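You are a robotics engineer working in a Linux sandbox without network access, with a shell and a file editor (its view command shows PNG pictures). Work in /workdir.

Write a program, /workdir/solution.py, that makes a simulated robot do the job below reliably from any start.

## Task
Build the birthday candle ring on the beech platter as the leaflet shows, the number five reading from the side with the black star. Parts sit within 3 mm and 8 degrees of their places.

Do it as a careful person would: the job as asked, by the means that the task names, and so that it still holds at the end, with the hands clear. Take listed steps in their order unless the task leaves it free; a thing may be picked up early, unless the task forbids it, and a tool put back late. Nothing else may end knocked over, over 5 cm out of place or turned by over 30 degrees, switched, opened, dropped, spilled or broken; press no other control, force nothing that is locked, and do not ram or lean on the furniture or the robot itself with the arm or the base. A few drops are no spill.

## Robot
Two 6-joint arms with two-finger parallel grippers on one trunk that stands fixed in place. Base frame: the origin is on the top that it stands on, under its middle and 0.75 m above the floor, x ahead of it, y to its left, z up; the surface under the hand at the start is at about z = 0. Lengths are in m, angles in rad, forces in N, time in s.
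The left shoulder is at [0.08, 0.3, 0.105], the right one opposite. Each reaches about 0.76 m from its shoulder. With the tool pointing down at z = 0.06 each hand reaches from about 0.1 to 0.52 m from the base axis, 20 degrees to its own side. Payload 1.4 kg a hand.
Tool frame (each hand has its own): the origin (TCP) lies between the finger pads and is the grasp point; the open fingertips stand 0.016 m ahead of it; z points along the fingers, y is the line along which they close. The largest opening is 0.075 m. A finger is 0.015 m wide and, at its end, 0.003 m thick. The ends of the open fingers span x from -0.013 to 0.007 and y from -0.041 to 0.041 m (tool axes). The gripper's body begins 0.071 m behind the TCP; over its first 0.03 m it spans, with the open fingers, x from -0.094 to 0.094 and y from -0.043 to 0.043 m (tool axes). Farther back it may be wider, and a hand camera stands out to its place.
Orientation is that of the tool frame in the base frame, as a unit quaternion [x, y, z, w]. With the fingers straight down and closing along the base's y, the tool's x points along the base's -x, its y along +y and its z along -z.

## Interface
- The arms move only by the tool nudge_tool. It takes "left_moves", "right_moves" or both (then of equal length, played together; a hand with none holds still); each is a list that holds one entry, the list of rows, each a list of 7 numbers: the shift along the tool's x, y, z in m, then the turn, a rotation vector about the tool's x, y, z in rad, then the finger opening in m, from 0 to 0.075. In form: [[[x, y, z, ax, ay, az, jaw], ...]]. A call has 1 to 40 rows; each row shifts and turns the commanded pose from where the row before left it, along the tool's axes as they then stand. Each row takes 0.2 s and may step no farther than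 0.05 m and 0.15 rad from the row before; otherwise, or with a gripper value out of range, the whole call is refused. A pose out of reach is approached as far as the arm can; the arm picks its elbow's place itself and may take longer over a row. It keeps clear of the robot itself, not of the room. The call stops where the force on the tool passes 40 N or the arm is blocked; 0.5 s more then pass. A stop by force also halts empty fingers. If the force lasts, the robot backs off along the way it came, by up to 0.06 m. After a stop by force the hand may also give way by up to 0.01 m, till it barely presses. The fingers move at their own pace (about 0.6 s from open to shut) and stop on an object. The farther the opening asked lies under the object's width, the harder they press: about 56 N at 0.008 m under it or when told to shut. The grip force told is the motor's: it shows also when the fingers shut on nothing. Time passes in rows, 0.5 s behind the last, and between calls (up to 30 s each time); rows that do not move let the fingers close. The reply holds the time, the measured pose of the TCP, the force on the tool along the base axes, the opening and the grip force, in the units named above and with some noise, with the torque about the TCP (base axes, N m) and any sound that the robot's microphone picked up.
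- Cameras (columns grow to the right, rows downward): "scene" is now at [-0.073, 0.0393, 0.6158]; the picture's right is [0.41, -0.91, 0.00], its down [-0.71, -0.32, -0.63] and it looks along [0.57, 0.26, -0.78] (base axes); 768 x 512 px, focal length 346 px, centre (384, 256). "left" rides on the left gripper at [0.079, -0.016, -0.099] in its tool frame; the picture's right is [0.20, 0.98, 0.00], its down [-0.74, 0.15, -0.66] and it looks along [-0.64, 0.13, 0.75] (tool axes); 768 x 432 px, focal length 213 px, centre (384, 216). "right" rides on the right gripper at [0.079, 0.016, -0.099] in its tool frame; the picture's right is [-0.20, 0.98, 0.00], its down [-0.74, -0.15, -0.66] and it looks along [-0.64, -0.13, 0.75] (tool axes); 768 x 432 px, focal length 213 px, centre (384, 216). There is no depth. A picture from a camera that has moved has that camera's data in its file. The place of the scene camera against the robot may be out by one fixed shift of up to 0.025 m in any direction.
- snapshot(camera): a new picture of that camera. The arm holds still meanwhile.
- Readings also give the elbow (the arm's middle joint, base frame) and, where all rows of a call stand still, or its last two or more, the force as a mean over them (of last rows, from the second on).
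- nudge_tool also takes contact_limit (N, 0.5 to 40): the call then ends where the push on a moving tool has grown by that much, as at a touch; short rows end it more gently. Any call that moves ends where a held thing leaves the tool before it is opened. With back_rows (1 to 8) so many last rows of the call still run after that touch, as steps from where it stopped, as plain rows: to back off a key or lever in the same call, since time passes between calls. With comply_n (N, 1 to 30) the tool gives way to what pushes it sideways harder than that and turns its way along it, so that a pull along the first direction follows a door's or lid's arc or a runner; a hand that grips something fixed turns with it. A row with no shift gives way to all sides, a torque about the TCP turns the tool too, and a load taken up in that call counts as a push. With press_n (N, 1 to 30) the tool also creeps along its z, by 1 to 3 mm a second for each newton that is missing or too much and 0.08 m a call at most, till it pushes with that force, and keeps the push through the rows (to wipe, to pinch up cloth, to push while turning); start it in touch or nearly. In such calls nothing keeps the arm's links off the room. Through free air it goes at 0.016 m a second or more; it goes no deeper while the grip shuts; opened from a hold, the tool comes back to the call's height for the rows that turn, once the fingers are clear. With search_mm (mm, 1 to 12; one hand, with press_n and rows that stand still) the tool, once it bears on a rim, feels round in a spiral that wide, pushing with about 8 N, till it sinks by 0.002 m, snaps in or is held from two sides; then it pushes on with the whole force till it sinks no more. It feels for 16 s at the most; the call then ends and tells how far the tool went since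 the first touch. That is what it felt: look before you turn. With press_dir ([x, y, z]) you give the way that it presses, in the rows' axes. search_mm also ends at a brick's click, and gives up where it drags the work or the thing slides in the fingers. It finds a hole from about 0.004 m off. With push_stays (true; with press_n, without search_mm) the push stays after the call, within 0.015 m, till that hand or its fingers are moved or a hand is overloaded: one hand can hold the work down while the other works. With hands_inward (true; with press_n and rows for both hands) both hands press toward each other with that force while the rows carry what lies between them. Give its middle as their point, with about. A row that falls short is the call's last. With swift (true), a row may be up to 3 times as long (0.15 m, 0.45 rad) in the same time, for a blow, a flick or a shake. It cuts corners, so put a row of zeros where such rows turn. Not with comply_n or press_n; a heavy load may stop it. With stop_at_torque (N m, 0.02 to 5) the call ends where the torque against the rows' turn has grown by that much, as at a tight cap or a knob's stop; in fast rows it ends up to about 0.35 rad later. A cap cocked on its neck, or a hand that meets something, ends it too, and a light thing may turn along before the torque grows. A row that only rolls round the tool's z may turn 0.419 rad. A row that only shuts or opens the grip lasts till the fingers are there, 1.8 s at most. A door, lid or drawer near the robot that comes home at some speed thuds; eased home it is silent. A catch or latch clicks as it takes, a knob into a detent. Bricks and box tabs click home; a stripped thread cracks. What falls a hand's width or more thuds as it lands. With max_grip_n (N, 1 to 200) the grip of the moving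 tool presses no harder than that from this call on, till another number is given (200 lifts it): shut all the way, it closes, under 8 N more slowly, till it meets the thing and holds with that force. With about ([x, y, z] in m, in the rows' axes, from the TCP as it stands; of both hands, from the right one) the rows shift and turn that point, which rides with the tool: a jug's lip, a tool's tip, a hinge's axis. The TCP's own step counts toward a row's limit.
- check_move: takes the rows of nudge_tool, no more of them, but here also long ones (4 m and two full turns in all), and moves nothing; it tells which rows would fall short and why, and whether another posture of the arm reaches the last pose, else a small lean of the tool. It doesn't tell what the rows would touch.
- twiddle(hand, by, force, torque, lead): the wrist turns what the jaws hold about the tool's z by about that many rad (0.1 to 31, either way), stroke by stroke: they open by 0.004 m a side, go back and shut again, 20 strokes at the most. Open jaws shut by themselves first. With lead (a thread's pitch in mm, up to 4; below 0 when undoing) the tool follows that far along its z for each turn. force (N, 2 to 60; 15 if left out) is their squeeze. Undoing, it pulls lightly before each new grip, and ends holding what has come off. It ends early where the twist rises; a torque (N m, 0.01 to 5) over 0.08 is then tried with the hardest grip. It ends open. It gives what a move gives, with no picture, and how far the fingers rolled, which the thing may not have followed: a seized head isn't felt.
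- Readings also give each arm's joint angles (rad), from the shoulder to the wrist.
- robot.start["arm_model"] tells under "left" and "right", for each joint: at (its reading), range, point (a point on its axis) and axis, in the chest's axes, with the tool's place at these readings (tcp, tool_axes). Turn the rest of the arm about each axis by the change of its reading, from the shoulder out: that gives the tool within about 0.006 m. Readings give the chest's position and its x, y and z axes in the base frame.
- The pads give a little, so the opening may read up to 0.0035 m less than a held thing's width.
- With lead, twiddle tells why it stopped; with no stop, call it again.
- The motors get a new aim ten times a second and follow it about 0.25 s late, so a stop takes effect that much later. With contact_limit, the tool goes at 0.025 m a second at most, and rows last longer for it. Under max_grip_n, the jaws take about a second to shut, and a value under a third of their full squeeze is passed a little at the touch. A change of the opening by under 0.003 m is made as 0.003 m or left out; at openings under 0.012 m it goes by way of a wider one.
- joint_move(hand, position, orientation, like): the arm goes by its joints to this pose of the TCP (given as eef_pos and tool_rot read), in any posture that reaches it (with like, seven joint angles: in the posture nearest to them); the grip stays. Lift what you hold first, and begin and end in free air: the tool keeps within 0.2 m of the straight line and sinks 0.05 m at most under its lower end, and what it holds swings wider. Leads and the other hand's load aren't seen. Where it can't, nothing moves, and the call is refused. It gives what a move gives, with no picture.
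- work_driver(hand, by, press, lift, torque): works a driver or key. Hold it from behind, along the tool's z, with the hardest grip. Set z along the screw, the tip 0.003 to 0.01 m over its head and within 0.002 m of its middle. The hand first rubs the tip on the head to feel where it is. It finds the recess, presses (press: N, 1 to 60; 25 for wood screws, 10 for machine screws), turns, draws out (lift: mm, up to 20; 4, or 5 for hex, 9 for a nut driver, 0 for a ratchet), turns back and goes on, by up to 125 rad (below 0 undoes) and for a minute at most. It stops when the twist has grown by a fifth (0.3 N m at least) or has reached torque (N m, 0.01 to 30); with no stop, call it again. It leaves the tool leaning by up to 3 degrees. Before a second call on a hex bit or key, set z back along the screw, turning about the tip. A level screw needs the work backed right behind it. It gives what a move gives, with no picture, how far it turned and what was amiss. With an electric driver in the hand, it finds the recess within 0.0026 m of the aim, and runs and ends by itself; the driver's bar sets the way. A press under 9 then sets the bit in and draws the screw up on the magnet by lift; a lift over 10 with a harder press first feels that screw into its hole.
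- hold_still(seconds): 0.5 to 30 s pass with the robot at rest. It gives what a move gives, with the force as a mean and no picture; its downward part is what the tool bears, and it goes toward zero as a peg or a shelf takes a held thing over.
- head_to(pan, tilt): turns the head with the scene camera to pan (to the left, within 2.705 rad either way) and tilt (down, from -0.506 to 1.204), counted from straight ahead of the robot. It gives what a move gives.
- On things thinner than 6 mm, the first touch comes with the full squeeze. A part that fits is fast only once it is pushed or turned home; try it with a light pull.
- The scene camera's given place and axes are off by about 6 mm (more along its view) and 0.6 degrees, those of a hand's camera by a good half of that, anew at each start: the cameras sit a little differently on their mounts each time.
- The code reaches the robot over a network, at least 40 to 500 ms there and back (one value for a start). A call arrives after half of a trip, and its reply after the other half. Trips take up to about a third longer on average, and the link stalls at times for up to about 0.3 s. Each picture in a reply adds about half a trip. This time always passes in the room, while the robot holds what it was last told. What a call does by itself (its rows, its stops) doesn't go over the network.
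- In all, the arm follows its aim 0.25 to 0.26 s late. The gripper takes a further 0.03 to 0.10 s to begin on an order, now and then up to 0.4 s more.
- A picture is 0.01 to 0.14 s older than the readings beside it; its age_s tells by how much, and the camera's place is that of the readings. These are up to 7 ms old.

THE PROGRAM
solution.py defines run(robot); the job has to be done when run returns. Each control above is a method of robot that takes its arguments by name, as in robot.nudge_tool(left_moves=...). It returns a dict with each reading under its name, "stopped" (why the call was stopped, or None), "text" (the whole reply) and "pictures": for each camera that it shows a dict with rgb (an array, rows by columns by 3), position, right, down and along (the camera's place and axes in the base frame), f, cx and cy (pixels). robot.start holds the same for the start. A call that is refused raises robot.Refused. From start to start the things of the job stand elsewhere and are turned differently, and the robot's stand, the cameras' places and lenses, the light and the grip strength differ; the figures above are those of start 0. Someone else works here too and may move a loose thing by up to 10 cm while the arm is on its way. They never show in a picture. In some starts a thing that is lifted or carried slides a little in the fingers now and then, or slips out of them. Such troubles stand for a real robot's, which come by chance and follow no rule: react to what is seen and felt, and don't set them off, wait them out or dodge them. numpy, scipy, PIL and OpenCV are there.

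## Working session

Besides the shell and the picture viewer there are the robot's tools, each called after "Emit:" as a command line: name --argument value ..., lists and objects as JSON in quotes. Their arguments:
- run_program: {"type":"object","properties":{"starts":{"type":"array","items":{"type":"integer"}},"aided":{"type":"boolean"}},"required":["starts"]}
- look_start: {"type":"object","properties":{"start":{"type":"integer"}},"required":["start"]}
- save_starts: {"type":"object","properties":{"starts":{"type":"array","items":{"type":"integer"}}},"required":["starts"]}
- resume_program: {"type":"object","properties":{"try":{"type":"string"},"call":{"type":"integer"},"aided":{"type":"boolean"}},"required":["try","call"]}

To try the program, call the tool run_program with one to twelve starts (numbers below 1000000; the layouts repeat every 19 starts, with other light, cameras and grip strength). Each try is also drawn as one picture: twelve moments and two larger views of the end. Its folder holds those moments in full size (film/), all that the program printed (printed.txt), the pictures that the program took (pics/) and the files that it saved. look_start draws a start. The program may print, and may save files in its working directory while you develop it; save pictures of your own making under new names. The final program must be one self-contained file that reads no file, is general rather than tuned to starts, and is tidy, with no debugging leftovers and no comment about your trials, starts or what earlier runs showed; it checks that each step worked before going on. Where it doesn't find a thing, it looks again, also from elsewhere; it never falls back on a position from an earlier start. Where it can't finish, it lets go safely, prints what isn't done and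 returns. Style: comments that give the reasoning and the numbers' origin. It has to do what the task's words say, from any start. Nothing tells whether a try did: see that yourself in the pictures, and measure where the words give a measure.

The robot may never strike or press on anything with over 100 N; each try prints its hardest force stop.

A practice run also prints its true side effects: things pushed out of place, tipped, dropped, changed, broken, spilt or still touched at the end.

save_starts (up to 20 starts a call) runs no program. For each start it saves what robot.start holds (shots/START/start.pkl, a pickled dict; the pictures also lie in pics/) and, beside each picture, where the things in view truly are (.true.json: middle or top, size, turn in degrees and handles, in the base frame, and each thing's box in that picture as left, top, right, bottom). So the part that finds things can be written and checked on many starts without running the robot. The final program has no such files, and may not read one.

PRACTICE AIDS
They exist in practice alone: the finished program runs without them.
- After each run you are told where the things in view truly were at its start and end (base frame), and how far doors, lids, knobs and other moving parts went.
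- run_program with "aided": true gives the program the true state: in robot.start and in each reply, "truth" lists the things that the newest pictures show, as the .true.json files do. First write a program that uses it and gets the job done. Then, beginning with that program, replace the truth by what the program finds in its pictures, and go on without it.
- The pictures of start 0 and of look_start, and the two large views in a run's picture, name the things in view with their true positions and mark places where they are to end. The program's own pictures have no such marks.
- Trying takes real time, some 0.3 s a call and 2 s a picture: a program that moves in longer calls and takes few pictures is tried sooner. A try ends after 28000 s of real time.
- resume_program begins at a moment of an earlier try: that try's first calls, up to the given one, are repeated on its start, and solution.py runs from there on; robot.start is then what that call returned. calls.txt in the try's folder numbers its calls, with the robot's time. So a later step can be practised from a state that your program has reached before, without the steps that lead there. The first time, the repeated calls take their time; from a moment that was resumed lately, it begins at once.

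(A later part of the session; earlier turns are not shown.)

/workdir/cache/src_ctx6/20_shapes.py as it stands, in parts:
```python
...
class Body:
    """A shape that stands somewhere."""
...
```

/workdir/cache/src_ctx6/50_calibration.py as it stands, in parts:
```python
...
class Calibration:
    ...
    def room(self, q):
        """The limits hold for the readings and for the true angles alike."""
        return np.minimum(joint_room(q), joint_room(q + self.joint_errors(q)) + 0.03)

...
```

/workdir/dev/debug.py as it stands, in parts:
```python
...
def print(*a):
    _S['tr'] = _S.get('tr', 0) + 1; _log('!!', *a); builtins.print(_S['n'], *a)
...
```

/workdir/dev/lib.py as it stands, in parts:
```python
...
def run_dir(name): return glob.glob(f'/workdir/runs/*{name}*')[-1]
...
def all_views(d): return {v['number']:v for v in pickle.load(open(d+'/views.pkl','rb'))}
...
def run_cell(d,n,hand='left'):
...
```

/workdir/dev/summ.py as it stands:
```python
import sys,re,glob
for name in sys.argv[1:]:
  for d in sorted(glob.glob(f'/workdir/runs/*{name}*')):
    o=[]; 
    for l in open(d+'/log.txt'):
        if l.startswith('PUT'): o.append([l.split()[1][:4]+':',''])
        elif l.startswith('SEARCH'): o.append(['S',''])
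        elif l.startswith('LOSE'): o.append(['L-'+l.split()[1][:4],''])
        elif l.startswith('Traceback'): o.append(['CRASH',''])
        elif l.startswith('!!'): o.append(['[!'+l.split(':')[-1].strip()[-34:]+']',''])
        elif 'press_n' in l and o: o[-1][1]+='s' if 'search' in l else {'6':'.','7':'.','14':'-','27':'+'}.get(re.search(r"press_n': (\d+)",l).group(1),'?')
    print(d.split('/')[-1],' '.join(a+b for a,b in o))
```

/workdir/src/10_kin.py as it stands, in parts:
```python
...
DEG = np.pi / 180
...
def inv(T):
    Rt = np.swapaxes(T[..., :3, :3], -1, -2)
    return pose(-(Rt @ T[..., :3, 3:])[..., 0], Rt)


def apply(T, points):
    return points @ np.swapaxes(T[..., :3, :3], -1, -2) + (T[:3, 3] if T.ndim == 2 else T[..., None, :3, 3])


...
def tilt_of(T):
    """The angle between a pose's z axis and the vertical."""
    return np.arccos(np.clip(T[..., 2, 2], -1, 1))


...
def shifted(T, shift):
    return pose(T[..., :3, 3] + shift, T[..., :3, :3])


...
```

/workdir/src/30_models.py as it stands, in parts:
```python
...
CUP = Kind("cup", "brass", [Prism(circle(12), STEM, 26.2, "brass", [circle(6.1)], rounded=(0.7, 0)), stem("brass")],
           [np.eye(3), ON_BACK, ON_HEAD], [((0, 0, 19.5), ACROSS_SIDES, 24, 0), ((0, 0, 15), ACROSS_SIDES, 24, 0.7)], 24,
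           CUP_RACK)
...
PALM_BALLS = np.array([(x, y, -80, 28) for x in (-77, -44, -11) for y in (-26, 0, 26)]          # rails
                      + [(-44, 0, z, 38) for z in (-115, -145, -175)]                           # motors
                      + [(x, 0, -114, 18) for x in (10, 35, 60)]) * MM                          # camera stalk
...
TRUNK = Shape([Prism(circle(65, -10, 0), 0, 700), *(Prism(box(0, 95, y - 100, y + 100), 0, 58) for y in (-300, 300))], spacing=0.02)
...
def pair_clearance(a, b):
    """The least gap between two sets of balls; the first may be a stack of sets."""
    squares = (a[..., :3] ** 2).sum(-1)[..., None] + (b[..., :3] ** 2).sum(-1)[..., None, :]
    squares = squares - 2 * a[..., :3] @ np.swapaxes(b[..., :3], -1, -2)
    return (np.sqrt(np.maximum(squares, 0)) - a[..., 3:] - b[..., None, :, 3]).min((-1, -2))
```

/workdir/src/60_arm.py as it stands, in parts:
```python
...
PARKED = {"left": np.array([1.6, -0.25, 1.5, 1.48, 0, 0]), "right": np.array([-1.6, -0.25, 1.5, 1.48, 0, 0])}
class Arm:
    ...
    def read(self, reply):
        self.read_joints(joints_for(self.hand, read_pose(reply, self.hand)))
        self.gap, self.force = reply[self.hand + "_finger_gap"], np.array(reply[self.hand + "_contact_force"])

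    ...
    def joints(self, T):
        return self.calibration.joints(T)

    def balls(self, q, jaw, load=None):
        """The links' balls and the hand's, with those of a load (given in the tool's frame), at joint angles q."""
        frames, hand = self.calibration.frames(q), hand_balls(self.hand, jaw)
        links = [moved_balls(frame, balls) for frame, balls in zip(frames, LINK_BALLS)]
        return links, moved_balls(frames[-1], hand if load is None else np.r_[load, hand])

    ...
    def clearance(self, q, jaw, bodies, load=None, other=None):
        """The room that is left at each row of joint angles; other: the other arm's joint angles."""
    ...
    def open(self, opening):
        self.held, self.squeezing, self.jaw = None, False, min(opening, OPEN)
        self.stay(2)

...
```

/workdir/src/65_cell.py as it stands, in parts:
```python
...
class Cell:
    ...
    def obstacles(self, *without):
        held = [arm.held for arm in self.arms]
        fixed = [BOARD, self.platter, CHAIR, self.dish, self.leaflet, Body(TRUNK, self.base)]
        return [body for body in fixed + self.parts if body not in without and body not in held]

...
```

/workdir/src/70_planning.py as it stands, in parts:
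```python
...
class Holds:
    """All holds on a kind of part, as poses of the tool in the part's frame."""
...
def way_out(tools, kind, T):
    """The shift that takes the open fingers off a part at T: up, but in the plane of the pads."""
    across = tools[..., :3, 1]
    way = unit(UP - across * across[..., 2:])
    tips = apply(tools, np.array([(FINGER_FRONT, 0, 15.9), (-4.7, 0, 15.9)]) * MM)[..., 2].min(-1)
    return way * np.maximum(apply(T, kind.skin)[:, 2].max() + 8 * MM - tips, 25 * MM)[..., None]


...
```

Emit:
run_program --starts '[95,102,98,101]'

```text
start 95: the program ran to its end; ended at 680 s after 470 calls; force stops 0; side effects: none; picture: runs/019_start95/film.png
truly, at the start (base frame, m): beech platter middle [0.313, 0.155, 0.026], turned -89.0 degrees; red ring quarter middle [0.331, -0.079, 0.02], turned -89.0 degrees; yellow ring quarter middle [0.399, 0.392, 0.02], turned -89.0 degrees; green ring quarter middle [0.319, 0.39, 0.02], turned -89.0 degrees; blue ring quarter middle [0.411, -0.077, 0.02], turned -89.0 degrees; candle cup middle [0.195, 0.47, 0.024], turned -89.0 degrees; birthday candle middle [0.25, 0.014, 0.047], turned -89.0 degrees; candle cup middle [0.112, 0.478, 0.013], turned -76.0 degrees; birthday candle middle [0.251, -0.03, 0.047], turned -89.0 degrees; candle cup middle [0.135, 0.274, 0.013], turned 171.0 degrees; birthday candle middle [0.252, -0.074, 0.047], turned -89.0 degrees; birthday candle middle [0.253, -0.118, 0.047], turned -89.0 degrees; birthday candle middle [0.255, -0.162, 0.047], turned -89.0 degrees; heart figure middle [0.185, -0.018, 0.034], turned -89.0 degrees; tree figure middle [0.187, -0.091, 0.038], turned -89.0 degrees; flower figure middle [0.189, -0.164, 0.036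], turned -89.0 degrees
truly, at the end (base frame, m): beech platter middle [0.313, 0.155, 0.026], turned -89.0 degrees; red ring quarter middle [0.363, 0.208, 0.038], turned -44.0 degrees; yellow ring quarter middle [0.366, 0.105, 0.038], turned -133.0 degrees; green ring quarter middle [0.262, 0.102, 0.038], turned 136.0 degrees; blue ring quarter middle [0.259, 0.206, 0.038], turned 46.0 degrees; candle cup middle [0.389, 0.126, 0.05], turned -148.0 degrees; birthday candle middle [0.25, 0.014, 0.047], turned -89.0 degrees; candle cup middle [0.388, 0.189, 0.05], turned -175.0 degrees; birthday candle middle [0.251, -0.03, 0.047], turned -89.0 degrees; candle cup middle [0.135, 0.274, 0.013], turned 171.0 degrees; birthday candle middle [0.252, -0.074, 0.047], turned -89.0 degrees; candle cup middle [0.133, 0.341, 0.013], turned -180.0 degrees; birthday candle middle [0.253, -0.118, 0.047], turned -89.0 degrees; candle cup middle [0.342, 0.232, 0.05], turned -119.0 degrees; birthday candle middle [0.255, -0.162, 0.047], turned -89.0 degrees; heart figure middle [0.185, -0.018, 0.034], turned -89.0 degrees
74 yellow quarter: the yellow quarter isn't where it was
380 cup at -67.5 degrees: there is no free way for the left arm
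389 cup at -67.5 degrees: there is no free way for the left arm
397 cup at -67.5 degrees: there is no free way for the left arm
405 cup at -67.5 degrees: there is no free way for the left arm
413 cup at -67.5 degrees: there is no free way for the left arm
421 cup at -67.5 degrees: there is no free way for the left arm
429 cup at -67.5 degrees: there is no free way for the left arm
437 cup at -67.5 degrees: there is no free way for the left arm
445 cup at -67.5 degrees: there is no free way for the left arm
453 cup at -67.5 degrees: there is no free way for the left arm
461 cup at -67.5 degrees: there is no free way for the left arm
469 cup at -67.5 degrees: there is no free way for the left arm
tion.py", line 2204, in run
    cell.working.travel(PARKED[cell.working.hand])
    ~~~~~~~~~~~~~~~~~~~^^^^^^^^^^^^^^^^^^^^^^^^^^^
  File "solution.py", line 1369, in travel
    stopped = self.send(tool_pose(self.hand, self.path(stops, 0.024)))
  File "solution.py", line 1245, in send
    reply = self.cell.call("nudge_tool", **{self.hand + "_moves": [rows[k:k + 40]]}, **options)
  File "solution.py", line 2221, in _c
    if _S['n'] > 1500 or _S.get('tr', 0) > 9: raise RuntimeError('dev abort')
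                                              ^^^^^^^^^^^^^^^^^^^^^^^^^^^^^^^
RuntimeError: dev abort

calls 470 pics 79 time 579.6 cpu 185

start 102: the program ran to its end; ended at 846 s after 499 calls; force stops 0; side effects: none; picture: runs/019_start102/film.png
truly, at the start (base frame, m): beech platter middle [0.3, 0.045, 0.026], turned -90.0 degrees; red ring quarter middle [0.321, -0.157, 0.02], turned -106.0 degrees; yellow ring quarter middle [0.393, 0.28, 0.02], turned -90.0 degrees; green ring quarter middle [0.313, 0.28, 0.02], turned -90.0 degrees; blue ring quarter middle [0.429, -0.172, 0.02], turned -89.0 degrees; candle cup middle [0.111, 0.224, 0.012], turned -90.0 degrees; birthday candle middle [0.234, -0.095, 0.047], turned -90.0 degrees; birthday candle middle [0.234, -0.139, 0.047], turned -90.0 degrees; candle cup middle [0.116, 0.162, 0.013], turned -72.0 degrees; birthday candle middle [0.234, -0.183, 0.047], turned -90.0 degrees; candle cup middle [0.144, 0.282, 0.024], turned 141.0 degrees; birthday candle middle [0.234, -0.227, 0.047], turned -90.0 degrees; candle cup middle [0.472, -0.004, 0.012], turned 89.0 degrees; birthday candle middle [0.234, -0.271, 0.047], turned -90.0 degrees; heart figure middle [0.168, -0.125, 0.034], turned -90.0 degrees; tree figure middle [0.168, -0.198, 0.038], turned -90.0 degrees
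truly, at the end (base frame, m): beech platter middle [0.301, 0.045, 0.026], turned -90.0 degrees; red ring quarter middle [0.353, 0.097, 0.038], turned -45.0 degrees; yellow ring quarter middle [0.353, -0.007, 0.038], turned -134.0 degrees; green ring quarter middle [0.249, -0.007, 0.038], turned 134.0 degrees; blue ring quarter middle [0.249, 0.097, 0.038], turned 45.0 degrees; candle cup middle [0.111, 0.224, 0.012], turned -90.0 degrees; birthday candle middle [0.234, -0.095, 0.047], turned -90.0 degrees; birthday candle middle [0.234, -0.139, 0.047], turned -90.0 degrees; candle cup middle [0.377, 0.076, 0.05], turned -176.0 degrees; birthday candle middle [0.234, -0.183, 0.047], turned -90.0 degrees; candle cup middle [0.378, 0.014, 0.05], turned -59.0 degrees; birthday candle middle [0.234, -0.227, 0.047], turned -90.0 degrees; candle cup middle [0.332, 0.122, 0.05], turned 141.0 degrees; birthday candle middle [0.234, -0.271, 0.047], turned -90.0 degrees; heart figure middle [0.168, -0.125, 0.034], turned -90.0 degrees; tree figure middle [0.168, -0.198, 0.038], turned -90.0 degrees
271 cup at -22.5 degrees: there is no free way for the left arm
280 cup at -22.5 degrees: the cup has slipped out
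300 cup at -22.5 degrees: there is no free way for the left arm
416 cup at -67.5 degrees: the hand met something
417 cup at -67.5 degrees: there is no free way for the right arm
428 cup at -67.5 degrees: there is no free way for the left arm
436 cup at -67.5 degrees: there is no free way for the left arm
444 cup at -67.5 degrees: there is no free way for the left arm
450 cup at -67.5 degrees: there is no free way for the right arm
459 cup at -67.5 degrees: there is no free way for the left arm
467 cup at -67.5 degrees: there is no free way for the left arm
475 cup at -67.5 degrees: there is no free way for the left arm
481 cup at -67.5 degrees: there is no free way for the right arm
490 cup at -67.5 degrees: there is no free way for the left arm
498 cup at -67.5 degrees: there is no free way for the left arm
499 not done: cup at -67.5 degrees, cup at -157.5 degrees, flower at 157.5 degrees, tree at -112.5 degrees, heart at 112.5 degrees, candle in the cup at 22.5 degrees, candle in the cup at -22.5 degrees, candle in the cup at 67.5 degrees, candle in the cup at -67.5 degrees, candle in the cup at -157.5 degrees
calls 499 pics 78 time 695.2 cpu 291

start 98: the program ran to its end; ended at 1081 s after 791 calls; force stops 0; side effects: none; picture: runs/019_start98/film.png
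truly, at the start (base frame, m): beech platter middle [0.3, 0.345, 0.026], turned -90.0 degrees; red ring quarter middle [0.313, 0.11, 0.02], turned -90.0 degrees; yellow ring quarter middle [0.393, 0.58, 0.02], turned -90.0 degrees; green ring quarter middle [0.313, 0.58, 0.02], turned -90.0 degrees; blue ring quarter middle [0.393, 0.11, 0.02], turned -90.0 degrees; candle cup middle [0.19, 0.663, 0.024], turned -90.0 degrees; birthday candle middle [0.234, 0.205, 0.047], turned -90.0 degrees; candle cup middle [0.117, 0.461, 0.012], turned 90.0 degrees; birthday candle middle [0.234, 0.161, 0.047], turned -90.0 degrees; candle cup middle [0.463, 0.376, 0.012], turned 89.0 degrees; birthday candle middle [0.234, 0.117, 0.047], turned -90.0 degrees; candle cup middle [0.163, 0.562, 0.024], turned 75.0 degrees; birthday candle middle [0.234, 0.073, 0.047], turned -90.0 degrees; candle cup middle [0.138, 0.716, 0.012], turned -173.0 degrees; birthday candle middle [0.234, 0.029, 0.047], turned -90.0 degrees; heart figure middle [0.371, 0.209, 0.034], turned 175.0 degrees
truly, at the end (base frame, m): beech platter middle [0.301, 0.343, 0.026], turned -90.0 degrees; red ring quarter middle [0.352, 0.395, 0.038], turned -44.0 degrees; yellow ring quarter middle [0.352, 0.291, 0.038], turned -136.0 degrees; green ring quarter middle [0.249, 0.291, 0.038], turned 135.0 degrees; blue ring quarter middle [0.249, 0.394, 0.038], turned 45.0 degrees; candle cup middle [0.377, 0.31, 0.05], turned 134.0 degrees; birthday candle middle [0.224, 0.31, 0.085], turned -29.0 degrees; candle cup middle [0.333, 0.419, 0.05], turned 170.0 degrees; birthday candle middle [0.331, 0.267, 0.085], turned -45.0 degrees; candle cup middle [0.332, 0.267, 0.05], turned -122.0 degrees; birthday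 candle middle [0.376, 0.375, 0.085], turned -44.0 degrees; candle cup middle [0.377, 0.375, 0.05], turned 28.0 degrees; birthday candle middle [0.377, 0.311, 0.085], turned -16.0 degrees; candle cup middle [0.224, 0.31, 0.05], turned 104.0 degrees; birthday candle middle [0.333, 0.419, 0.085], turned 45.0 degrees; heart figure middle [0.269, 0.419, 0.06], turned -90.0 degrees
274 cup at 67.5 degrees: there is no free way for the left arm
399 cup at -67.5 degrees: the cup can't be put down as it is held
791 the ring is built
worst 1.2 mm candle in the cup at -157.5 degrees; 1.2 deg green quarter
calls 791 pics 164 time 1080.8 cpu 184

start 101: the program ran to its end; ended at 998 s after 753 calls; force stops 0; side effects: none; picture: runs/019_start101/film.png
truly, at the start (base frame, m): beech platter middle [0.32, 0.355, 0.026], turned -92.0 degrees; red ring quarter middle [0.325, 0.12, 0.02], turned -92.0 degrees; yellow ring quarter middle [0.42, 0.587, 0.02], turned -92.0 degrees; green ring quarter middle [0.341, 0.59, 0.02], turned -92.0 degrees; blue ring quarter middle [0.448, 0.083, 0.02], turned 1.0 degrees; candle cup middle [0.195, 0.723, 0.012], turned -2.0 degrees; birthday candle middle [0.25, 0.218, 0.047], turned -92.0 degrees; candle cup middle [0.099, 0.5, 0.013], turned 31.0 degrees; birthday candle middle [0.249, 0.174, 0.047], turned -92.0 degrees; candle cup middle [0.173, 0.62, 0.024], turned -115.0 degrees; birthday candle middle [0.247, 0.13, 0.047], turned -92.0 degrees; candle cup middle [0.188, 0.502, 0.024], turned 73.0 degrees; birthday candle middle [0.246, 0.086, 0.047], turned -92.0 degrees; candle cup middle [0.214, 0.461, 0.024], turned -92.0 degrees; birthday candle middle [0.244, 0.042, 0.047], turned -92.0 degrees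; heart figure middle [0.183, 0.19, 0.034], turned -92.0 degrees
truly, at the end (base frame, m): beech platter middle [0.321, 0.355, 0.026], turned -92.0 degrees; red ring quarter middle [0.374, 0.406, 0.038], turned -46.0 degrees; yellow ring quarter middle [0.372, 0.302, 0.038], turned -137.0 degrees; green ring quarter middle [0.268, 0.304, 0.038], turned 133.0 degrees; blue ring quarter middle [0.27, 0.409, 0.038], turned 44.0 degrees; candle cup middle [0.244, 0.325, 0.05], turned -162.0 degrees; birthday candle middle [0.244, 0.325, 0.085], turned -2.0 degrees; candle cup middle [0.397, 0.321, 0.05], turned 3.0 degrees; birthday candle middle [0.354, 0.431, 0.085], turned -46.0 degrees; candle cup middle [0.398, 0.385, 0.05], turned 101.0 degrees; birthday candle middle [0.397, 0.321, 0.085], turned 11.0 degrees; candle cup middle [0.35, 0.278, 0.05], turned -12.0 degrees; birthday candle middle [0.35, 0.278, 0.085], turned -2.0 degrees; candle cup middle [0.354, 0.431, 0.05], turned -166.0 degrees; birthday candle middle [0.398, 0.384, 0.085], turned 28.0 degrees; heart figure middle [0.291, 0.433, 0.06], turned 89.0 degrees
134 green quarter: the green quarter isn't where it was
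753 the ring is built
worst 0.8 mm cup at 67.5 degrees; 1.5 deg flower at 157.5 degrees
calls 753 pics 149 time 998.3 cpu 173
```

```bash
cd /workdir; python3 dev/summ.py 019; grep -E "TAKE|BARRED|!!|kit|found cup|found five" runs/019_start95/log.txt | uniq -c | cut -c1-170 | head -50; grep -E "TAKE cup|BARRED|!!|kit|found cup|PUT" runs/019_start102/log.txt | uniq -c| cut -c1-170 | head -60
```

```text
019_start101 S red:.- yell:.- blue:.- L-gree [!e green quarter isn't where it was] S gree:.- five:.- cup:.- cup:.- cup:.- cup:...- top:. cup:. flow:.- tree:.- hear:.- cand:....- cand:..- cand:....- cand:...- cand:...- [!!! the ring is built]
019_start102 S red:.- yell:.- blue:.- gree:.- five:..- cup:.- [!re is no free way for the left arm] L-cup [!the cup has slipped out] S [!re is no free way for the left arm] cup:... top:. cup:. [!the hand met something] [!e is no free way for the right arm] [!re is no free way for the left arm] [!re is no free way for the left arm] [!re is no free way for the left arm] [!e is no free way for the right arm] [!re is no free way for the left arm] [!re is no free way for the left arm] [!re is no free way for the left arm] [!e is no free way for the right arm] [!re is no free way for the left arm] [!re is no free way for the left arm] [!andle in the cup at -157.5 degrees]
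019_start95 S red:.- L-yell [! yellow quarter isn't where it was] S yell:.- blue:.- gree:.- top:. top:. five:..- cup:.- cup:.- cup:.- [!re is no free way for the left arm] [!re is no free way for the left arm] [!re is no free way for the left arm] [!re is no free way for the left arm] [!re is no free way for the left arm] [!re is no free way for the left arm] [!re is no free way for the left arm] [!re is no free way for the left arm] [!re is no free way for the left arm] [!re is no free way for the left arm] [!re is no free way for the left arm] [!re is no free way for the left arm] CRASH
019_start98 S red:.- yell:.- blue:.- gree:.- five:..- cup:.- cup:.- [!re is no free way for the left arm] cup:. top:. cup:...-...- [!up can't be put down as it is held] top:. cup:.. top:. cup:.. flow:..- tree:.- hear:.- cand:....- cand:....- cand:....- cand:....- cand:...- [!!! the ring is built]
      1 kit [-327.  -154.8] -0.9696510424292569
      1   found five [ 175.6 -183.5   24.7] tilt 57 yaw 178 sup 0.78 paint 0.89 None
      1   found cup [-109.8  318.2   24.3] tilt 0 yaw -0 sup 0.86 paint 0.68 None
      1   found cup [-174.8  123.2   13.2] tilt 0 yaw 3 sup 0.87 paint 0.86 None
      1   found cup [-192.5  327.8   13.2] tilt 0 yaw 8 sup 0.80 paint 0.87 None
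      1   found cup [-174.9  190.2   13.2] tilt 0 yaw -1 sup 0.85 paint 0.84 None
      1   found cup [-187.8  233.7   13.3] tilt 0 yaw -1 sup 0.87 paint 0.77 None
      1 TAKE red quarter [  12.6 -235.1   19.9] -> red quarter left cost 1.5 tooltilt 15 spot [ 0.   0.  11.5] grip [ 7.  0. 10.] cpu 24
      1 TAKE yellow quarter [ 92.6 235.2  20. ] -> yellow quarter left cost 1.4 tooltilt 15 spot [ 0.   0.  11.5] grip [ 7.  0. 10.] cpu 28
      1 !! yellow quarter: the yellow quarter isn't where it was
      1 TAKE yellow quarter [ 87.3 174.5  20.1] -> yellow quarter left cost 1.4 tooltilt 15 spot [ 0.   0.  11.5] grip [ 7.  0. 10.] cpu 31
      1 TAKE blue quarter [  92.6 -235.2   19.8] -> blue quarter left cost 2.4 tooltilt 23 spot [ 1.   0.  13.5] grip [ 7.  0. 10.] cpu 35
      1 TAKE green quarter [ 12.5 235.1  20. ] -> green quarter left cost 1.4 tooltilt 15 spot [ 0.   0.  11.5] grip [ 7.  0. 10.] cpu 39
      1 TAKE five [ 175.6 -183.5   24.7] -> top left cost 23.5 tooltilt 33 spot [ 1.   0.  13.5] grip [ 0.  0. 18.] cpu 58
      1 TAKE five [ 30.4 301.   17.6] -> top left cost 13.4 tooltilt 23 spot [ 1.   0.  13.5] grip [ 0.  -0.6 73. ] cpu 67
      1 TAKE five [ 79.2 169.6  49.7] -> five left cost 1.3 tooltilt 0 spot [-2.   0.   8.5] grip [ 0.  0. 54.] cpu 70
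      1 TAKE cup [-192.5  327.8   13.2] -> cup at 22.5 degrees left cost 0.6 tooltilt 0 spot [ 0.   0.  11.5] grip [ 0.   0.  19.5] cpu 79
      1 TAKE cup [-109.8  318.2   24.3] -> cup at -22.5 degrees left cost 0.6 tooltilt 0 spot [ 0.   0.  11.5] grip [ 0.   0.  19.5] cpu 85
      1 TAKE cup [-187.8  233.7   13.3] -> cup at 67.5 degrees left cost 1.1 tooltilt 15 spot [ 0.   0.  11.5] grip [ 0.   0.  19.5] cpu 92
      1 TAKE cup [-174.9  190.2   13.2] -> cup at -67.5 degrees left cost 2.4 tooltilt 22 spot [ 1.   0.  13.5] grip [ 0.   0.  19.5] cpu 98
      8   BARRED left
      1 !! cup at -67.5 degrees: there is no free way for the left arm
      1 TAKE cup [-175.   190.2   13.2] -> cup at -67.5 degrees left cost 22.4 tooltilt 22 spot [ 1.   0.  13.5] grip [ 0.   0.  19.5] cpu 105
      8   BARRED left
      1 !! cup at -67.5 degrees: there is no free way for the left arm
      1 TAKE cup [-175.   190.2   13.2] -> cup at -67.5 degrees left cost 42.4 tooltilt 22 spot [ 1.   0.  13.5] grip [ 0.   0.  19.5] cpu 111
      8   BARRED left
      1 !! cup at -67.5 degrees: there is no free way for the left arm
      1 TAKE cup [-175.   190.2   13.2] -> cup at -67.5 degrees left cost 62.4 tooltilt 22 spot [ 1.   0.  13.5] grip [ 0.   0.  19.5] cpu 119
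      8   BARRED left
      1 !! cup at -67.5 degrees: there is no free way for the left arm
      1 TAKE cup [-175.   190.2   13.2] -> cup at -67.5 degrees left cost 82.4 tooltilt 22 spot [ 1.   0.  13.5] grip [ 0.   0.  19.5] cpu 127
      8   BARRED left
      1 !! cup at -67.5 degrees: there is no free way for the left arm
      1 TAKE cup [-175.   190.2   13.2] -> cup at -67.5 degrees left cost 102.4 tooltilt 22 spot [ 1.   0.  13.5] grip [ 0.   0.  19.5] cpu 136
      8   BARRED left
      1 !! cup at -67.5 degrees: there is no free way for the left arm
      1 TAKE cup [-175.   190.2   13.2] -> cup at -67.5 degrees left cost 122.4 tooltilt 22 spot [ 1.   0.  13.5] grip [ 0.   0.  19.5] cpu 144
      8   BARRED left
      1 !! cup at -67.5 degrees: there is no free way for the left arm
      1 TAKE cup [-175.   190.2   13.2] -> cup at -67.5 degrees left cost 142.4 tooltilt 22 spot [ 1.   0.  13.5] grip [ 0.   0.  19.5] cpu 152
      8   BARRED left
      1 !! cup at -67.5 degrees: there is no free way for the left arm
      1 TAKE cup [-175.   190.2   13.2] -> cup at -67.5 degrees left cost 162.4 tooltilt 22 spot [ 1.   0.  13.5] grip [ 0.   0.  19.5] cpu 161
      8   BARRED left
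      1 !! cup at -67.5 degrees: there is no free way for the left arm
      1 TAKE cup [-175.   190.2   13.2] -> cup at -67.5 degrees left cost 182.4 tooltilt 22 spot [ 1.   0.  13.5] grip [ 0.   0.  19.5] cpu 169
      8   BARRED left
      1 !! cup at -67.5 degrees: there is no free way for the left arm
      1 TAKE cup [-175.   190.2   13.2] -> cup at -67.5 degrees left cost 202.4 tooltilt 22 spot [ 1.   0.  13.5] grip [ 0.   0.  19.5] cpu 177
      1 kit [-303.3  -39.9] -0.2574799628467268
      1   found cup [-188.6  178.8   12. ] tilt 90 yaw -7 sup 0.61 paint 0.93 None
      1   found cup [-179.   331.2   13.2] tilt 0 yaw -5 sup 0.90 paint 0.81 None
      1   found cup [171.9 -49.1  11.9] tilt 90 yaw 17 sup 0.69 paint 0.81 None
      1   found cup [-183.9  117.1   13.1] tilt 0 yaw -4 sup 0.85 paint 0.86 None
      1   found cup [-155.9  237.1   24.1] tilt 0 yaw -3 sup 0.85 paint 0.77 None
      1 PUT red quarter [53.8 53.7 29.2] rim 34.2
      1 PUT yellow quarter [ 53.9 -53.8  29.2] rim 34.2
      1 PUT blue quarter [-54.   53.8  29.2] rim 34.2
      1 PUT green quarter [-54.  -53.6  29.2] rim 34.2
      1 PUT five [ 0.  -0.1 29.2] rim 41.1
      1 TAKE cup [-183.9  117.1   13.1] -> cup at 22.5 degrees left cost 0.7 tooltilt 0 spot [ 0.   0.  11.5] grip [ 0.   0.  19.5] cpu 54
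      1 PUT cup at 22.5 degrees [76.4 31.7 37.2] rim 47.2
      1 TAKE cup [-179.   331.2   13.2] -> cup at -22.5 degrees left cost 1.1 tooltilt 15 spot [ 0.   0.  11.5] grip [ 0.   0.  19.5] cpu 61
      8   BARRED left
      1 !! cup at -22.5 degrees: there is no free way for the left arm
      1 TAKE cup [-155.9  237.1   24.1] -> cup at -22.5 degrees left cost 1.4 tooltilt 15 spot [ 1.   0.  13.5] grip [ 0.   0.  19.5] cpu 65
      1 !! cup at -22.5 degrees: the cup has slipped out
      1   found cup [-154.   237.4   24.1] tilt 0 yaw -1 sup 0.85 paint 0.86 None
      1 TAKE cup [-179.   331.2   13.2] -> cup at -22.5 degrees left cost 2.2 tooltilt 30 spot [ 0.   0.  11.5] grip [ 0.   0.  19.5] cpu 75
      8   BARRED left
      1 !! cup at -22.5 degrees: there is no free way for the left arm
      1 TAKE cup [-154.   237.4   24.1] -> cup at -22.5 degrees left cost 2.3 tooltilt 30 spot [ 0.   0.  11.5] grip [ 0.   0.  19.5] cpu 79
      1 PUT cup at -22.5 degrees [ 76.3 -31.1  37.3] rim 47.3
      1 TAKE cup [171.9 -49.1  11.9] -> top left cost 10.4 tooltilt 23 spot [ 0.   0.  11.5] grip [ 0.   0.  19.5] cpu 101
      1 PUT top [ 80.  166.9  23. ] rim 23.0
      1 TAKE cup [ 80.7 180.8  22.9] -> cup at 67.5 degrees left cost 3.8 tooltilt 38 spot [ 1.   0.  13.5] grip [ 0.   0.  19.5] cpu 106
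      1 PUT cup at 67.5 degrees [31.6 76.9 37.2] rim 47.2
      1 TAKE cup [-188.6  178.8   12. ] -> top right cost 11.7 tooltilt 17 spot [ 1.   0.  13.5] grip [ 0.   0.  19.5] cpu 122
      1 !! cup at -67.5 degrees: the hand met something
      1 TAKE cup [-188.8  178.1   12. ] -> top right cost 11.6 tooltilt 17 spot [ 1.   0.  13.5] grip [ 0.   0.  19.5] cpu 136
      1 !! cup at -67.5 degrees: there is no free way for the right arm
      1 TAKE cup [-188.8  178.1   12. ] -> top left cost 14.1 tooltilt 21 spot [ 1.   0.  13.5] grip [ 0.  0. 15.] cpu 152
      8   BARRED left
      1 !! cup at -67.5 degrees: there is no free way for the left arm
      1 TAKE cup [-179.   331.2   13.2] -> cup at -67.5 degrees left cost 21.1 tooltilt 15 spot [ 0.   0.  11.5] grip [ 0.   0.  19.5] cpu 167
      8   BARRED left
      1 !! cup at -67.5 degrees: there is no free way for the left arm
      1 TAKE cup [-179.   331.2   13.2] -> cup at -67.5 degrees left cost 22.5 tooltilt 30 spot [ 0.   0.  11.5] grip [ 0.   0.  19.5] cpu 181
      8   BARRED left
      1 !! cup at -67.5 degrees: there is no free way for the left arm
      1 TAKE cup [-188.8  178.1   12. ] -> top right cost 32.6 tooltilt 17 spot [ 1.   0.  13.5] grip [ 0.   0.  19.5] cpu 197
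      5   BARRED right
      1 !! cup at -67.5 degrees: there is no free way for the right arm
      1 TAKE cup [-188.8  178.1   12. ] -> top left cost 34.1 tooltilt 21 spot [ 1.   0.  13.5] grip [ 0.  0. 15.] cpu 213
      8   BARRED left
      1 !! cup at -67.5 degrees: there is no free way for the left arm
      1 TAKE cup [-179.   331.2   13.2] -> cup at -67.5 degrees left cost 41.1 tooltilt 15 spot [ 0.   0.  11.5] grip [ 0.   0.  19.5] cpu 229
      8   BARRED left
      1 !! cup at -67.5 degrees: there is no free way for the left arm
      1 TAKE cup [-179.   331.2   13.2] -> cup at -67.5 degrees left cost 42.5 tooltilt 30 spot [ 0.   0.  11.5] grip [ 0.   0.  19.5] cpu 244
      8   BARRED left
      1 !! cup at -67.5 degrees: there is no free way for the left arm
      1 TAKE cup [-188.8  178.1   12. ] -> top right cost 52.6 tooltilt 17 spot [ 1.   0.  13.5] grip [ 0.   0.  19.5] cpu 259
      5   BARRED right
      1 !! cup at -67.5 degrees: there is no free way for the right arm
      1 TAKE cup [-188.8  178.1   12. ] -> top left cost 54.1 tooltilt 21 spot [ 1.   0.  13.5] grip [ 0.  0. 15.] cpu 278
      8   BARRED left
      1 !! cup at -67.5 degrees: there is no free way for the left arm
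      1 TAKE cup [-179.   331.2   13.2] -> cup at -67.5 degrees left cost 61.1 tooltilt 15 spot [ 0.   0.  11.5] grip [ 0.   0.  19.5] cpu 291
```

View /workdir/runs/019_start102/film.png

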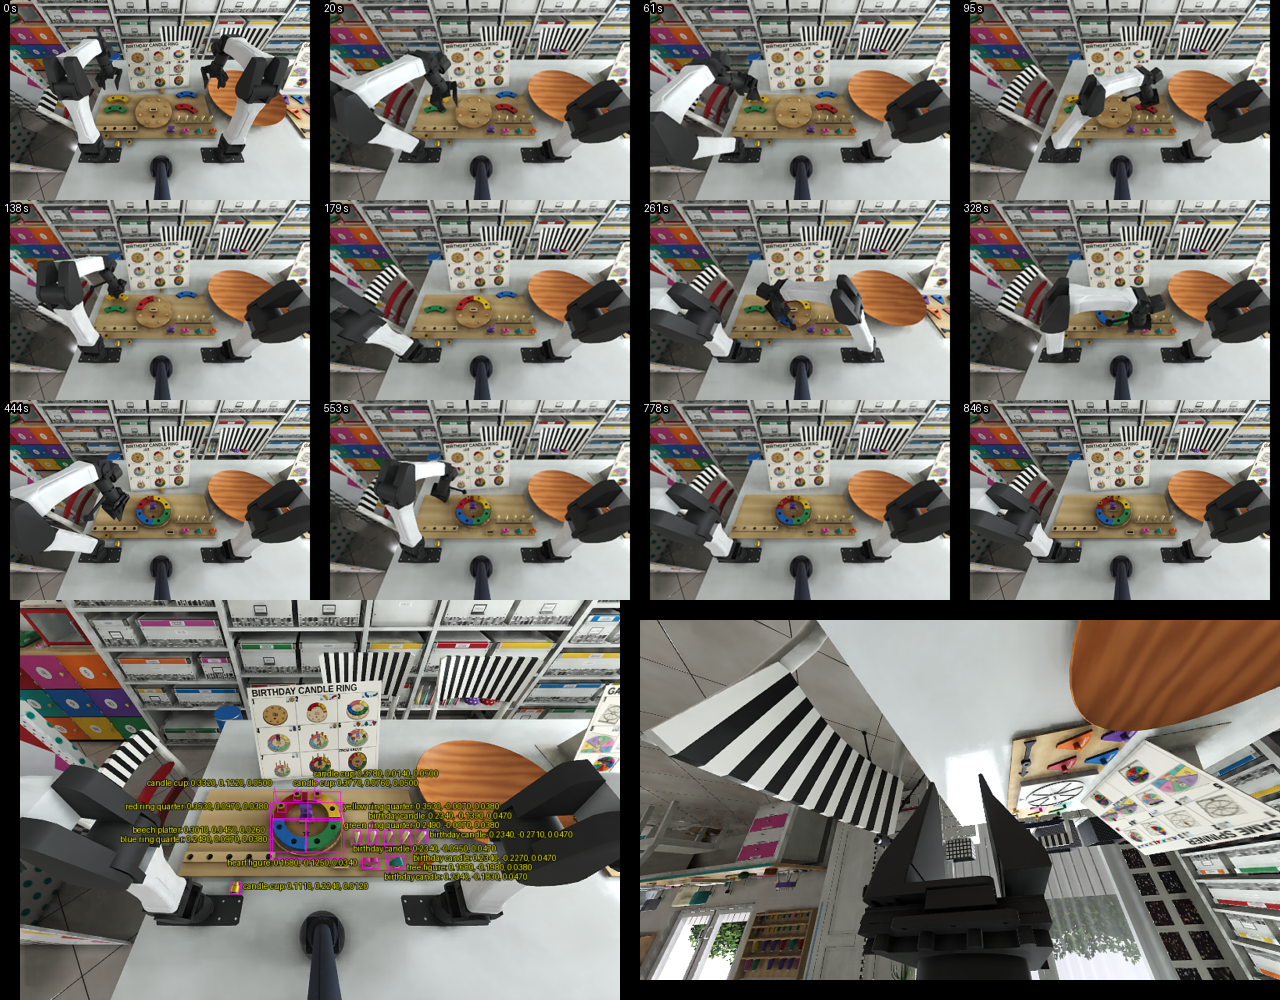

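```bash
cd /workdir && cat > dev/z2.py <<'E'
exec(open('/workdir/dev/lib.py').read())
OUT=[]
for r in ('019_start95','019_start102'):
  d=run_dir(r); cell=run_cell(d,max(all_views(d)))
  for a in cell.arms: a.q=PARKED[a.hand]
  for p in cell.parts:
    if p.kind is CUP and not p.place:
      print(r,p.middle*1e3,'base',apply(inv(cell.base),p.middle)*1e3,'tilt %.0f'%(tilt_of(p.pose)/DEG))
      H=Holds(CUP); T=p.pose; kind=CUP
      for arm in cell.arms:
        tools=((T@kind.spins)@H.tools[:,None]).reshape(-1,4,4); tilts=np.pi-tilt_of(tools); tools=tools[tilts<85*DEG]; tilts=tilts[tilts<85*DEG]
        out=way_out(tools,kind,T); q=np.array([arm.joints(shifted(tools,s*out)) for s in (0,.5,1)]); room=arm.calibration.room(q).min(0)
        good=room>.02; n0=good.sum()
        if not n0: print('  ',arm.hand,'no reach'); continue
        qq=q[0][good]; links,hand=arm.balls(qq,.035); moving=np.concatenate([links[2],links[3],hand],1)
        B=[b for b in cell.obstacles(p) if b.shape is not TRUNK]+[p]
        env=cell.clearance(moving,B); tr=cell.clearance(moving,[Body(TRUNK,cell.base)])
        coarse = np.concatenate([hand[:, :-len(PALM_BALLS) - 1:10], hand[:, -len(PALM_BALLS) - 1:]], 1)
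        own=pair_clearance(coarse, np.concatenate(links[:2], 1)); al=arm.clearance(qq,.035,[])
        k=env>-.001
        print('  ',arm.hand,'reach',n0,'env ok',k.sum(),'trunk ok',(k&(tr>0)).sum(),'own ok',(k&(own>-.002)).sum(),'arms ok',(k&(al>0)).sum(),'all',(k&(al>0)&(tr>0)).sum())
        if k.any():
            for j in np.flatnonzero(k)[np.argsort(-np.minimum(tr,al)[k])[:4]]: print('      tilt %.0f'%(tilts[good][j]/DEG),qq[j],'room %.2f env %.1f trunk %.1f own %.1f arms %.1f'%(room[good][j],env[j]*1e3,tr[j]*1e3,own[j]*1e3,al[j]*1e3))
            OUT.append((r,p.middle,arm.hand,qq[k],q[2][good][k]))
pickle.dump(OUT,open('cache/near.pkl','wb'))
E
python3 dev/z2.py; grep -rh "robot's body" runs/01[567]*/*.txt | head -3 | cut -c1-600; cat dev/stiff_run.py | head -12; sed -n '/TAKE cup \[-188.6/,/no free/p' runs/019_start102/log.txt | cut -c1-180; sed -n '/TAKE cup \[-155.9/,/slipped/p' runs/019_start102/log.txt | cut -c1-200
```

```text
019_start95 [-174.81  123.16   13.17] base [147.46 280.49  13.17] tilt 0
   left reach 2382 env ok 603 trunk ok 397 own ok 39 arms ok 39 all 37
      tilt 22 [ 0.23 -0.1   2.44  1.16 -0.14  0.34] room 0.25 env 2.2 trunk 13.2 own 14.9 arms 13.2
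      tilt 30 [ 0.42  0.    2.44  1.18 -0.21  0.38] room 0.23 env 1.6 trunk 12.6 own 13.5 arms 12.6
      tilt 30 [ 0.26  0.05  2.39  1.2  -0.16  0.29] room 0.22 env 1.8 trunk 12.6 own 20.5 arms 12.6
      tilt 30 [ 0.1   0.09  2.35  1.21 -0.11  0.19] room 0.21 env 3.1 trunk 12.6 own 11.0 arms 12.6
   right reach 492 env ok 25 trunk ok 5 own ok 25 arms ok 1 all 1
      tilt 45 [1.33 0.79 1.21 0.41 0.39 0.42] room 0.19 env 0.8 trunk 11.8 own 259.0 arms 0.5
      tilt 53 [1.37 0.67 1.53 0.01 0.21 0.17] room 0.37 env -0.5 trunk -0.5 own 258.2 arms -0.5
      tilt 45 [1.38 0.74 1.32 0.28 0.18 0.18] room 0.25 env 0.7 trunk 5.5 own 258.9 arms -6.4
      tilt 53 [ 1.43  0.66  1.55 -0.02 -0.05 -0.04] room 0.39 env -0.5 trunk -8.2 own 257.6 arms -5.5
019_start95 [-174.94  190.19   13.19] base [146.2  347.52  13.19] tilt 0
   left reach 2333 env ok 693 trunk ok 451 own ok 69 arms ok 69 all 58
      tilt 15 [ 0.89 -0.22  2.47  1.12 -0.11  0.41] room 0.29 env 2.8 trunk 13.8 own 15.5 arms 13.8
      tilt 22 [ 0.93 -0.07  2.41  1.16 -0.14  0.36] room 0.26 env 2.2 trunk 13.2 own 22.2 arms 13.2
      tilt 22 [ 0.79 -0.03  2.38  1.17 -0.1   0.24] room 0.25 env 2.2 trunk 13.2 own 11.2 arms 13.2
      tilt 30 [ 0.97  0.08  2.36  1.2  -0.17  0.31] room 0.22 env 1.7 trunk 12.7 own 27.3 arms 12.7
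   right reach 256 env ok 3 trunk ok 0 own ok 3 arms ok 0 all 0
      tilt 53 [1.41 0.93 1.06 0.21 0.13 0.1 ] room 0.13 env -0.6 trunk -0.6 own 270.6 arms -23.2
      tilt 53 [ 1.46  0.93  1.06  0.21 -0.12 -0.09] room 0.13 env -0.6 trunk -27.8 own 270.5 arms -33.4
      tilt 53 [ 1.52  0.99  0.94  0.32 -0.36 -0.29] room 0.09 env -0.6 trunk -49.0 own 271.1 arms -53.1
019_start102 [-188.77  178.14   12.02] base [113.55 218.56  12.02] tilt 90
   left reach 1741 env ok 188 trunk ok 46 own ok 34 arms ok 31 all 29
      tilt 15 [-0.52 -0.25  2.52  1.09 -0.13  0.5 ] room 0.32 env 3.2 trunk 6.1 own 8.9 arms 6.1
      tilt 22 [-0.46 -0.1   2.47  1.11 -0.18  0.43] room 0.30 env 3.2 trunk 5.5 own 16.7 arms 5.5
      tilt 30 [-0.42  0.05  2.42  1.14 -0.21  0.37] room 0.27 env -0.4 trunk 5.0 own 24.8 arms 5.0
      tilt 15 [-0.52 -0.25  2.53  1.08 -0.13  0.51] room 0.33 env 3.1 trunk 4.5 own 8.5 arms 4.5
   right reach 1251 env ok 62 trunk ok 13 own ok 62 arms ok 21 all 13
      tilt 15 [ 1.37  0.81  1.09  0.96  0.05 -1.37] room 0.16 env 2.5 trunk 2.5 own 235.4 arms 2.5
      tilt 15 [ 1.38  0.81  1.1   0.96  0.05 -1.38] room 0.16 env 2.5 trunk 1.9 own 235.3 arms 2.5
      tilt 17 [ 1.32  0.86  1.02  1.01  0.19 -1.33] room 0.13 env 1.8 trunk 1.8 own 234.9 arms 1.8
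      tilt 17 [ 1.33  0.86  1.03  1.01  0.19 -1.33] room 0.14 env 1.8 trunk 1.8 own 234.9 arms 1.8
019_start102 [-178.97  331.16   13.16] base [122.66 371.62  13.16] tilt 0
   left reach 2308 env ok 614 trunk ok 195 own ok 30 arms ok 30 all 30
      tilt 23 [ 0.2  -0.16  2.49  1.15  0.2  -0.51] room 0.27 env 3.2 trunk 13.0 own 6.5 arms 8.5
      tilt 30 [-0.01 -0.08  2.53  1.13  0.29 -0.53] room 0.28 env -0.6 trunk 8.1 own 6.5 arms 8.1
      tilt 30 [ 0.15 -0.01  2.45  1.17  0.24 -0.44] room 0.24 env 3.2 trunk 12.6 own 6.0 arms 8.0
      tilt 23 [ 0.21 -0.17  2.5   1.14  0.2  -0.52] room 0.27 env 3.1 trunk 11.5 own 6.0 arms 8.0
   right reach 220 env ok 1 trunk ok 0 own ok 1 arms ok 0 all 0
      tilt 53 [ 1.53  1.08  0.77  0.36 -0.24 -0.19] room 0.04 env -0.5 trunk -49.5 own 273.8 arms -61.0
{'stopped': None, 'text': "left hand would fall short: row 7, 8, 9, 10, 11, 12, 13, 14, 15, 16, 17, 18, 19, 20, 21, 22, 23, 24, 25, 26, 27, 28, 29, 30, 31, 32, 33, 34, 35, 36, 37, 38, 39 (row 7: the arm would meet the robot's body; short by 0.028 m and 0.017 rad; no clear posture reaches the last pose from here; it does with the tool turned by [0.209, 0.471, 0.087] rad about the base axes)", 'left hand would fall short': "row 7, 8, 9, 10, 11, 12, 13, 14, 15, 16, 17, 18, 19, 20, 21, 22, 23, 24, 25, 26, 27, 28, 29, 30, 31, 32, 33, 34, 35, 36, 37, 38, 39 (row 7: the arm would meet the robot's bod

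import pickle
def run(robot):
    cell=Cell(robot); R=[]; tag=[None]; call=cell.call
    def c(control,**k):
        r=call(control,**k); R.append(dict(tag=tag[0],k=k,r={x:v for x,v in r.items() if x.startswith('left') or x in('time_s','stopped','text')},q=cell.arms[0].q.copy())); return r
    cell.call=c
    try:
        cell.find_kit(); cell.search(); arm=cell.arms[0]
        spot=np.array([-.19,-.32,0]); b=apply(cell.base,ARM_BASE['left']); az=np.arctan2(*(spot-b)[1::-1]); arm.jaw=.02
        for n,(yaw,pitch,j) in enumerate([(0,15,3),(0,38,3),(-80,15,4),(0,-25,3)]):
            tag[0]=None
TAKE cup [-188.6  178.8   12. ] -> top right cost 11.7 tooltilt 17 spot [ 1.   0.  13.5] grip [ 0.   0.  19.5] cpu 122
   c405 t628 l rows33  tool[-239.4  465.8  249.3] gap34.8 F[-0.4 -2.4 -3. ]  
   c407 t637 r rows40  tool[ 154.9 -244.3  189.8] gap35.1 F[-6.5 -0.5 -4.4]  
   c408 t643 r rows27  tool[-188.7  169.    46.8] gap35.1 F[-1.1 -5.8 -0.8]  
  look c409 p78 sup0.84 n798 blur1.28 trim [-0.5 -0.7  0.2] [ 0.  -0.2  0.2] cpu0.2 
  easure cup [-0.2 -0.7 -0. ] [-0.2 -0.  -0.3] sup 0.79 0.78 0.79 0.78 0.79 0.78 0.78 0.78 0.63 0.66 0.64 0.65 0.62 0.66 0.64 0.65 n 109 at [-175.7  178.1   12. ] tilt 90.0
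   c410 t644 r rows1  tool[-189.6  168.3   47.1] gap35.1 F[-1.4 -5.7 -1.5]  
   c411 t645 r rows1  tool[-189.6  168.3   47.1] gap35.1 F[-1.6 -5.9 -1.9]  
   c412 t646 r rows1  tool[-189.6  168.4   47.1] gap35.1 F[-2.2 -5.3 -1.2]  
   c413 t647 r rows1  tool[-189.6  168.4   47.1] gap35.1 F[-0.8 -4.7 -1.1]  
   c414 t648 r rows1  tool[-189.6  168.4   47.2] gap35.1 F[-1.8 -4.2 -0.9]  
   c415 t649 r rows1  tool[-189.6  168.4   47.2] gap35.1 F[-1.6 -3.9  0. ]  
   c416 t650 r rows5 {'contact_limit': 10} tool[-189.8  168.6   46.6] gap35.1 F[-2.5 -6.1 -1.1]  
!! cup at -67.5 degrees: the hand met something
   c417 t652 r rows12  tool[-191.7  171.5  128. ] gap35.1 F[3.7 9.2 2.4]  
TAKE cup [-188.8  178.1   12. ] -> top right cost 11.6 tooltilt 17 spot [ 1.   0.  13.5] grip [ 0.   0.  19.5] cpu 136
!! cup at -67.5 degrees: there is no free way for the right arm
TAKE cup [-155.9  237.1   24.1] -> cup at -22.5 degrees left cost 1.4 tooltilt 15 spot [ 1.   0.  13.5] grip [ 0.   0.  19.5] cpu 65
   c274 t422 l rows27  tool[-155.6  239.4   70.2] gap34.8 F[ 3.3 -1.2  1.2]  
  look c275 p53 sup0.85 n969 blur1.07 trim [ 1.2  0.2 -0.7] [ 0.  -0.1 -0.2] cpu0.3 
  easure cup [ 0.1  0.  -0. ] [-0.1 -0.   0.2] sup 0.89 0.89 0.88 0.87 0.89 0.89 0.88 0.88 0.75 0.73 0.40 0.39 0.75 0.71 0.40 0.40 n 85 at [-155.9  237.1   11. ] tilt 0.0
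   c276 t423 l rows1  tool[-151.9  238.9   68.4] gap34.8 F[ 0.2 -1.  -1.2]  
   c277 t425 l rows6 {'contact_limit': 10} tool[-152.   239.2   44. ] gap34.8 F[ 0.2 -0.9  1.9]  
   c278 t427 l rows3 {'max_grip_n': 60} tool[-151.9  239.    43.9] gap22.2 F[-2.4 -1.7  0.7]  
  look c279 p54 sup0.79 n840 blur1.06 trim [ 0.6  0.1 -0.2] [ 0.1 -0.1 -0.2] cpu0.3 
  STAND   cup [ 0.  -0.2  0. ] [0.  0.2 0.4] sup 0.79 0.79 n 121 at [-155.9  237.    11. ] tilt 0.2
   c280 t429 l rows5  tool[-151.1  239.8   67.8] foot[-154.8  237.9   34.9] gap0.0 F[-0.9 -1.1 -2.1] stopped in row 5 (left hand): the held thing left the tool; the commanded pose is now the measured 
LOSE cup [-154.7  237.9   48. ] None
!! cup at -22.5 degrees: the cup has slipped out
```

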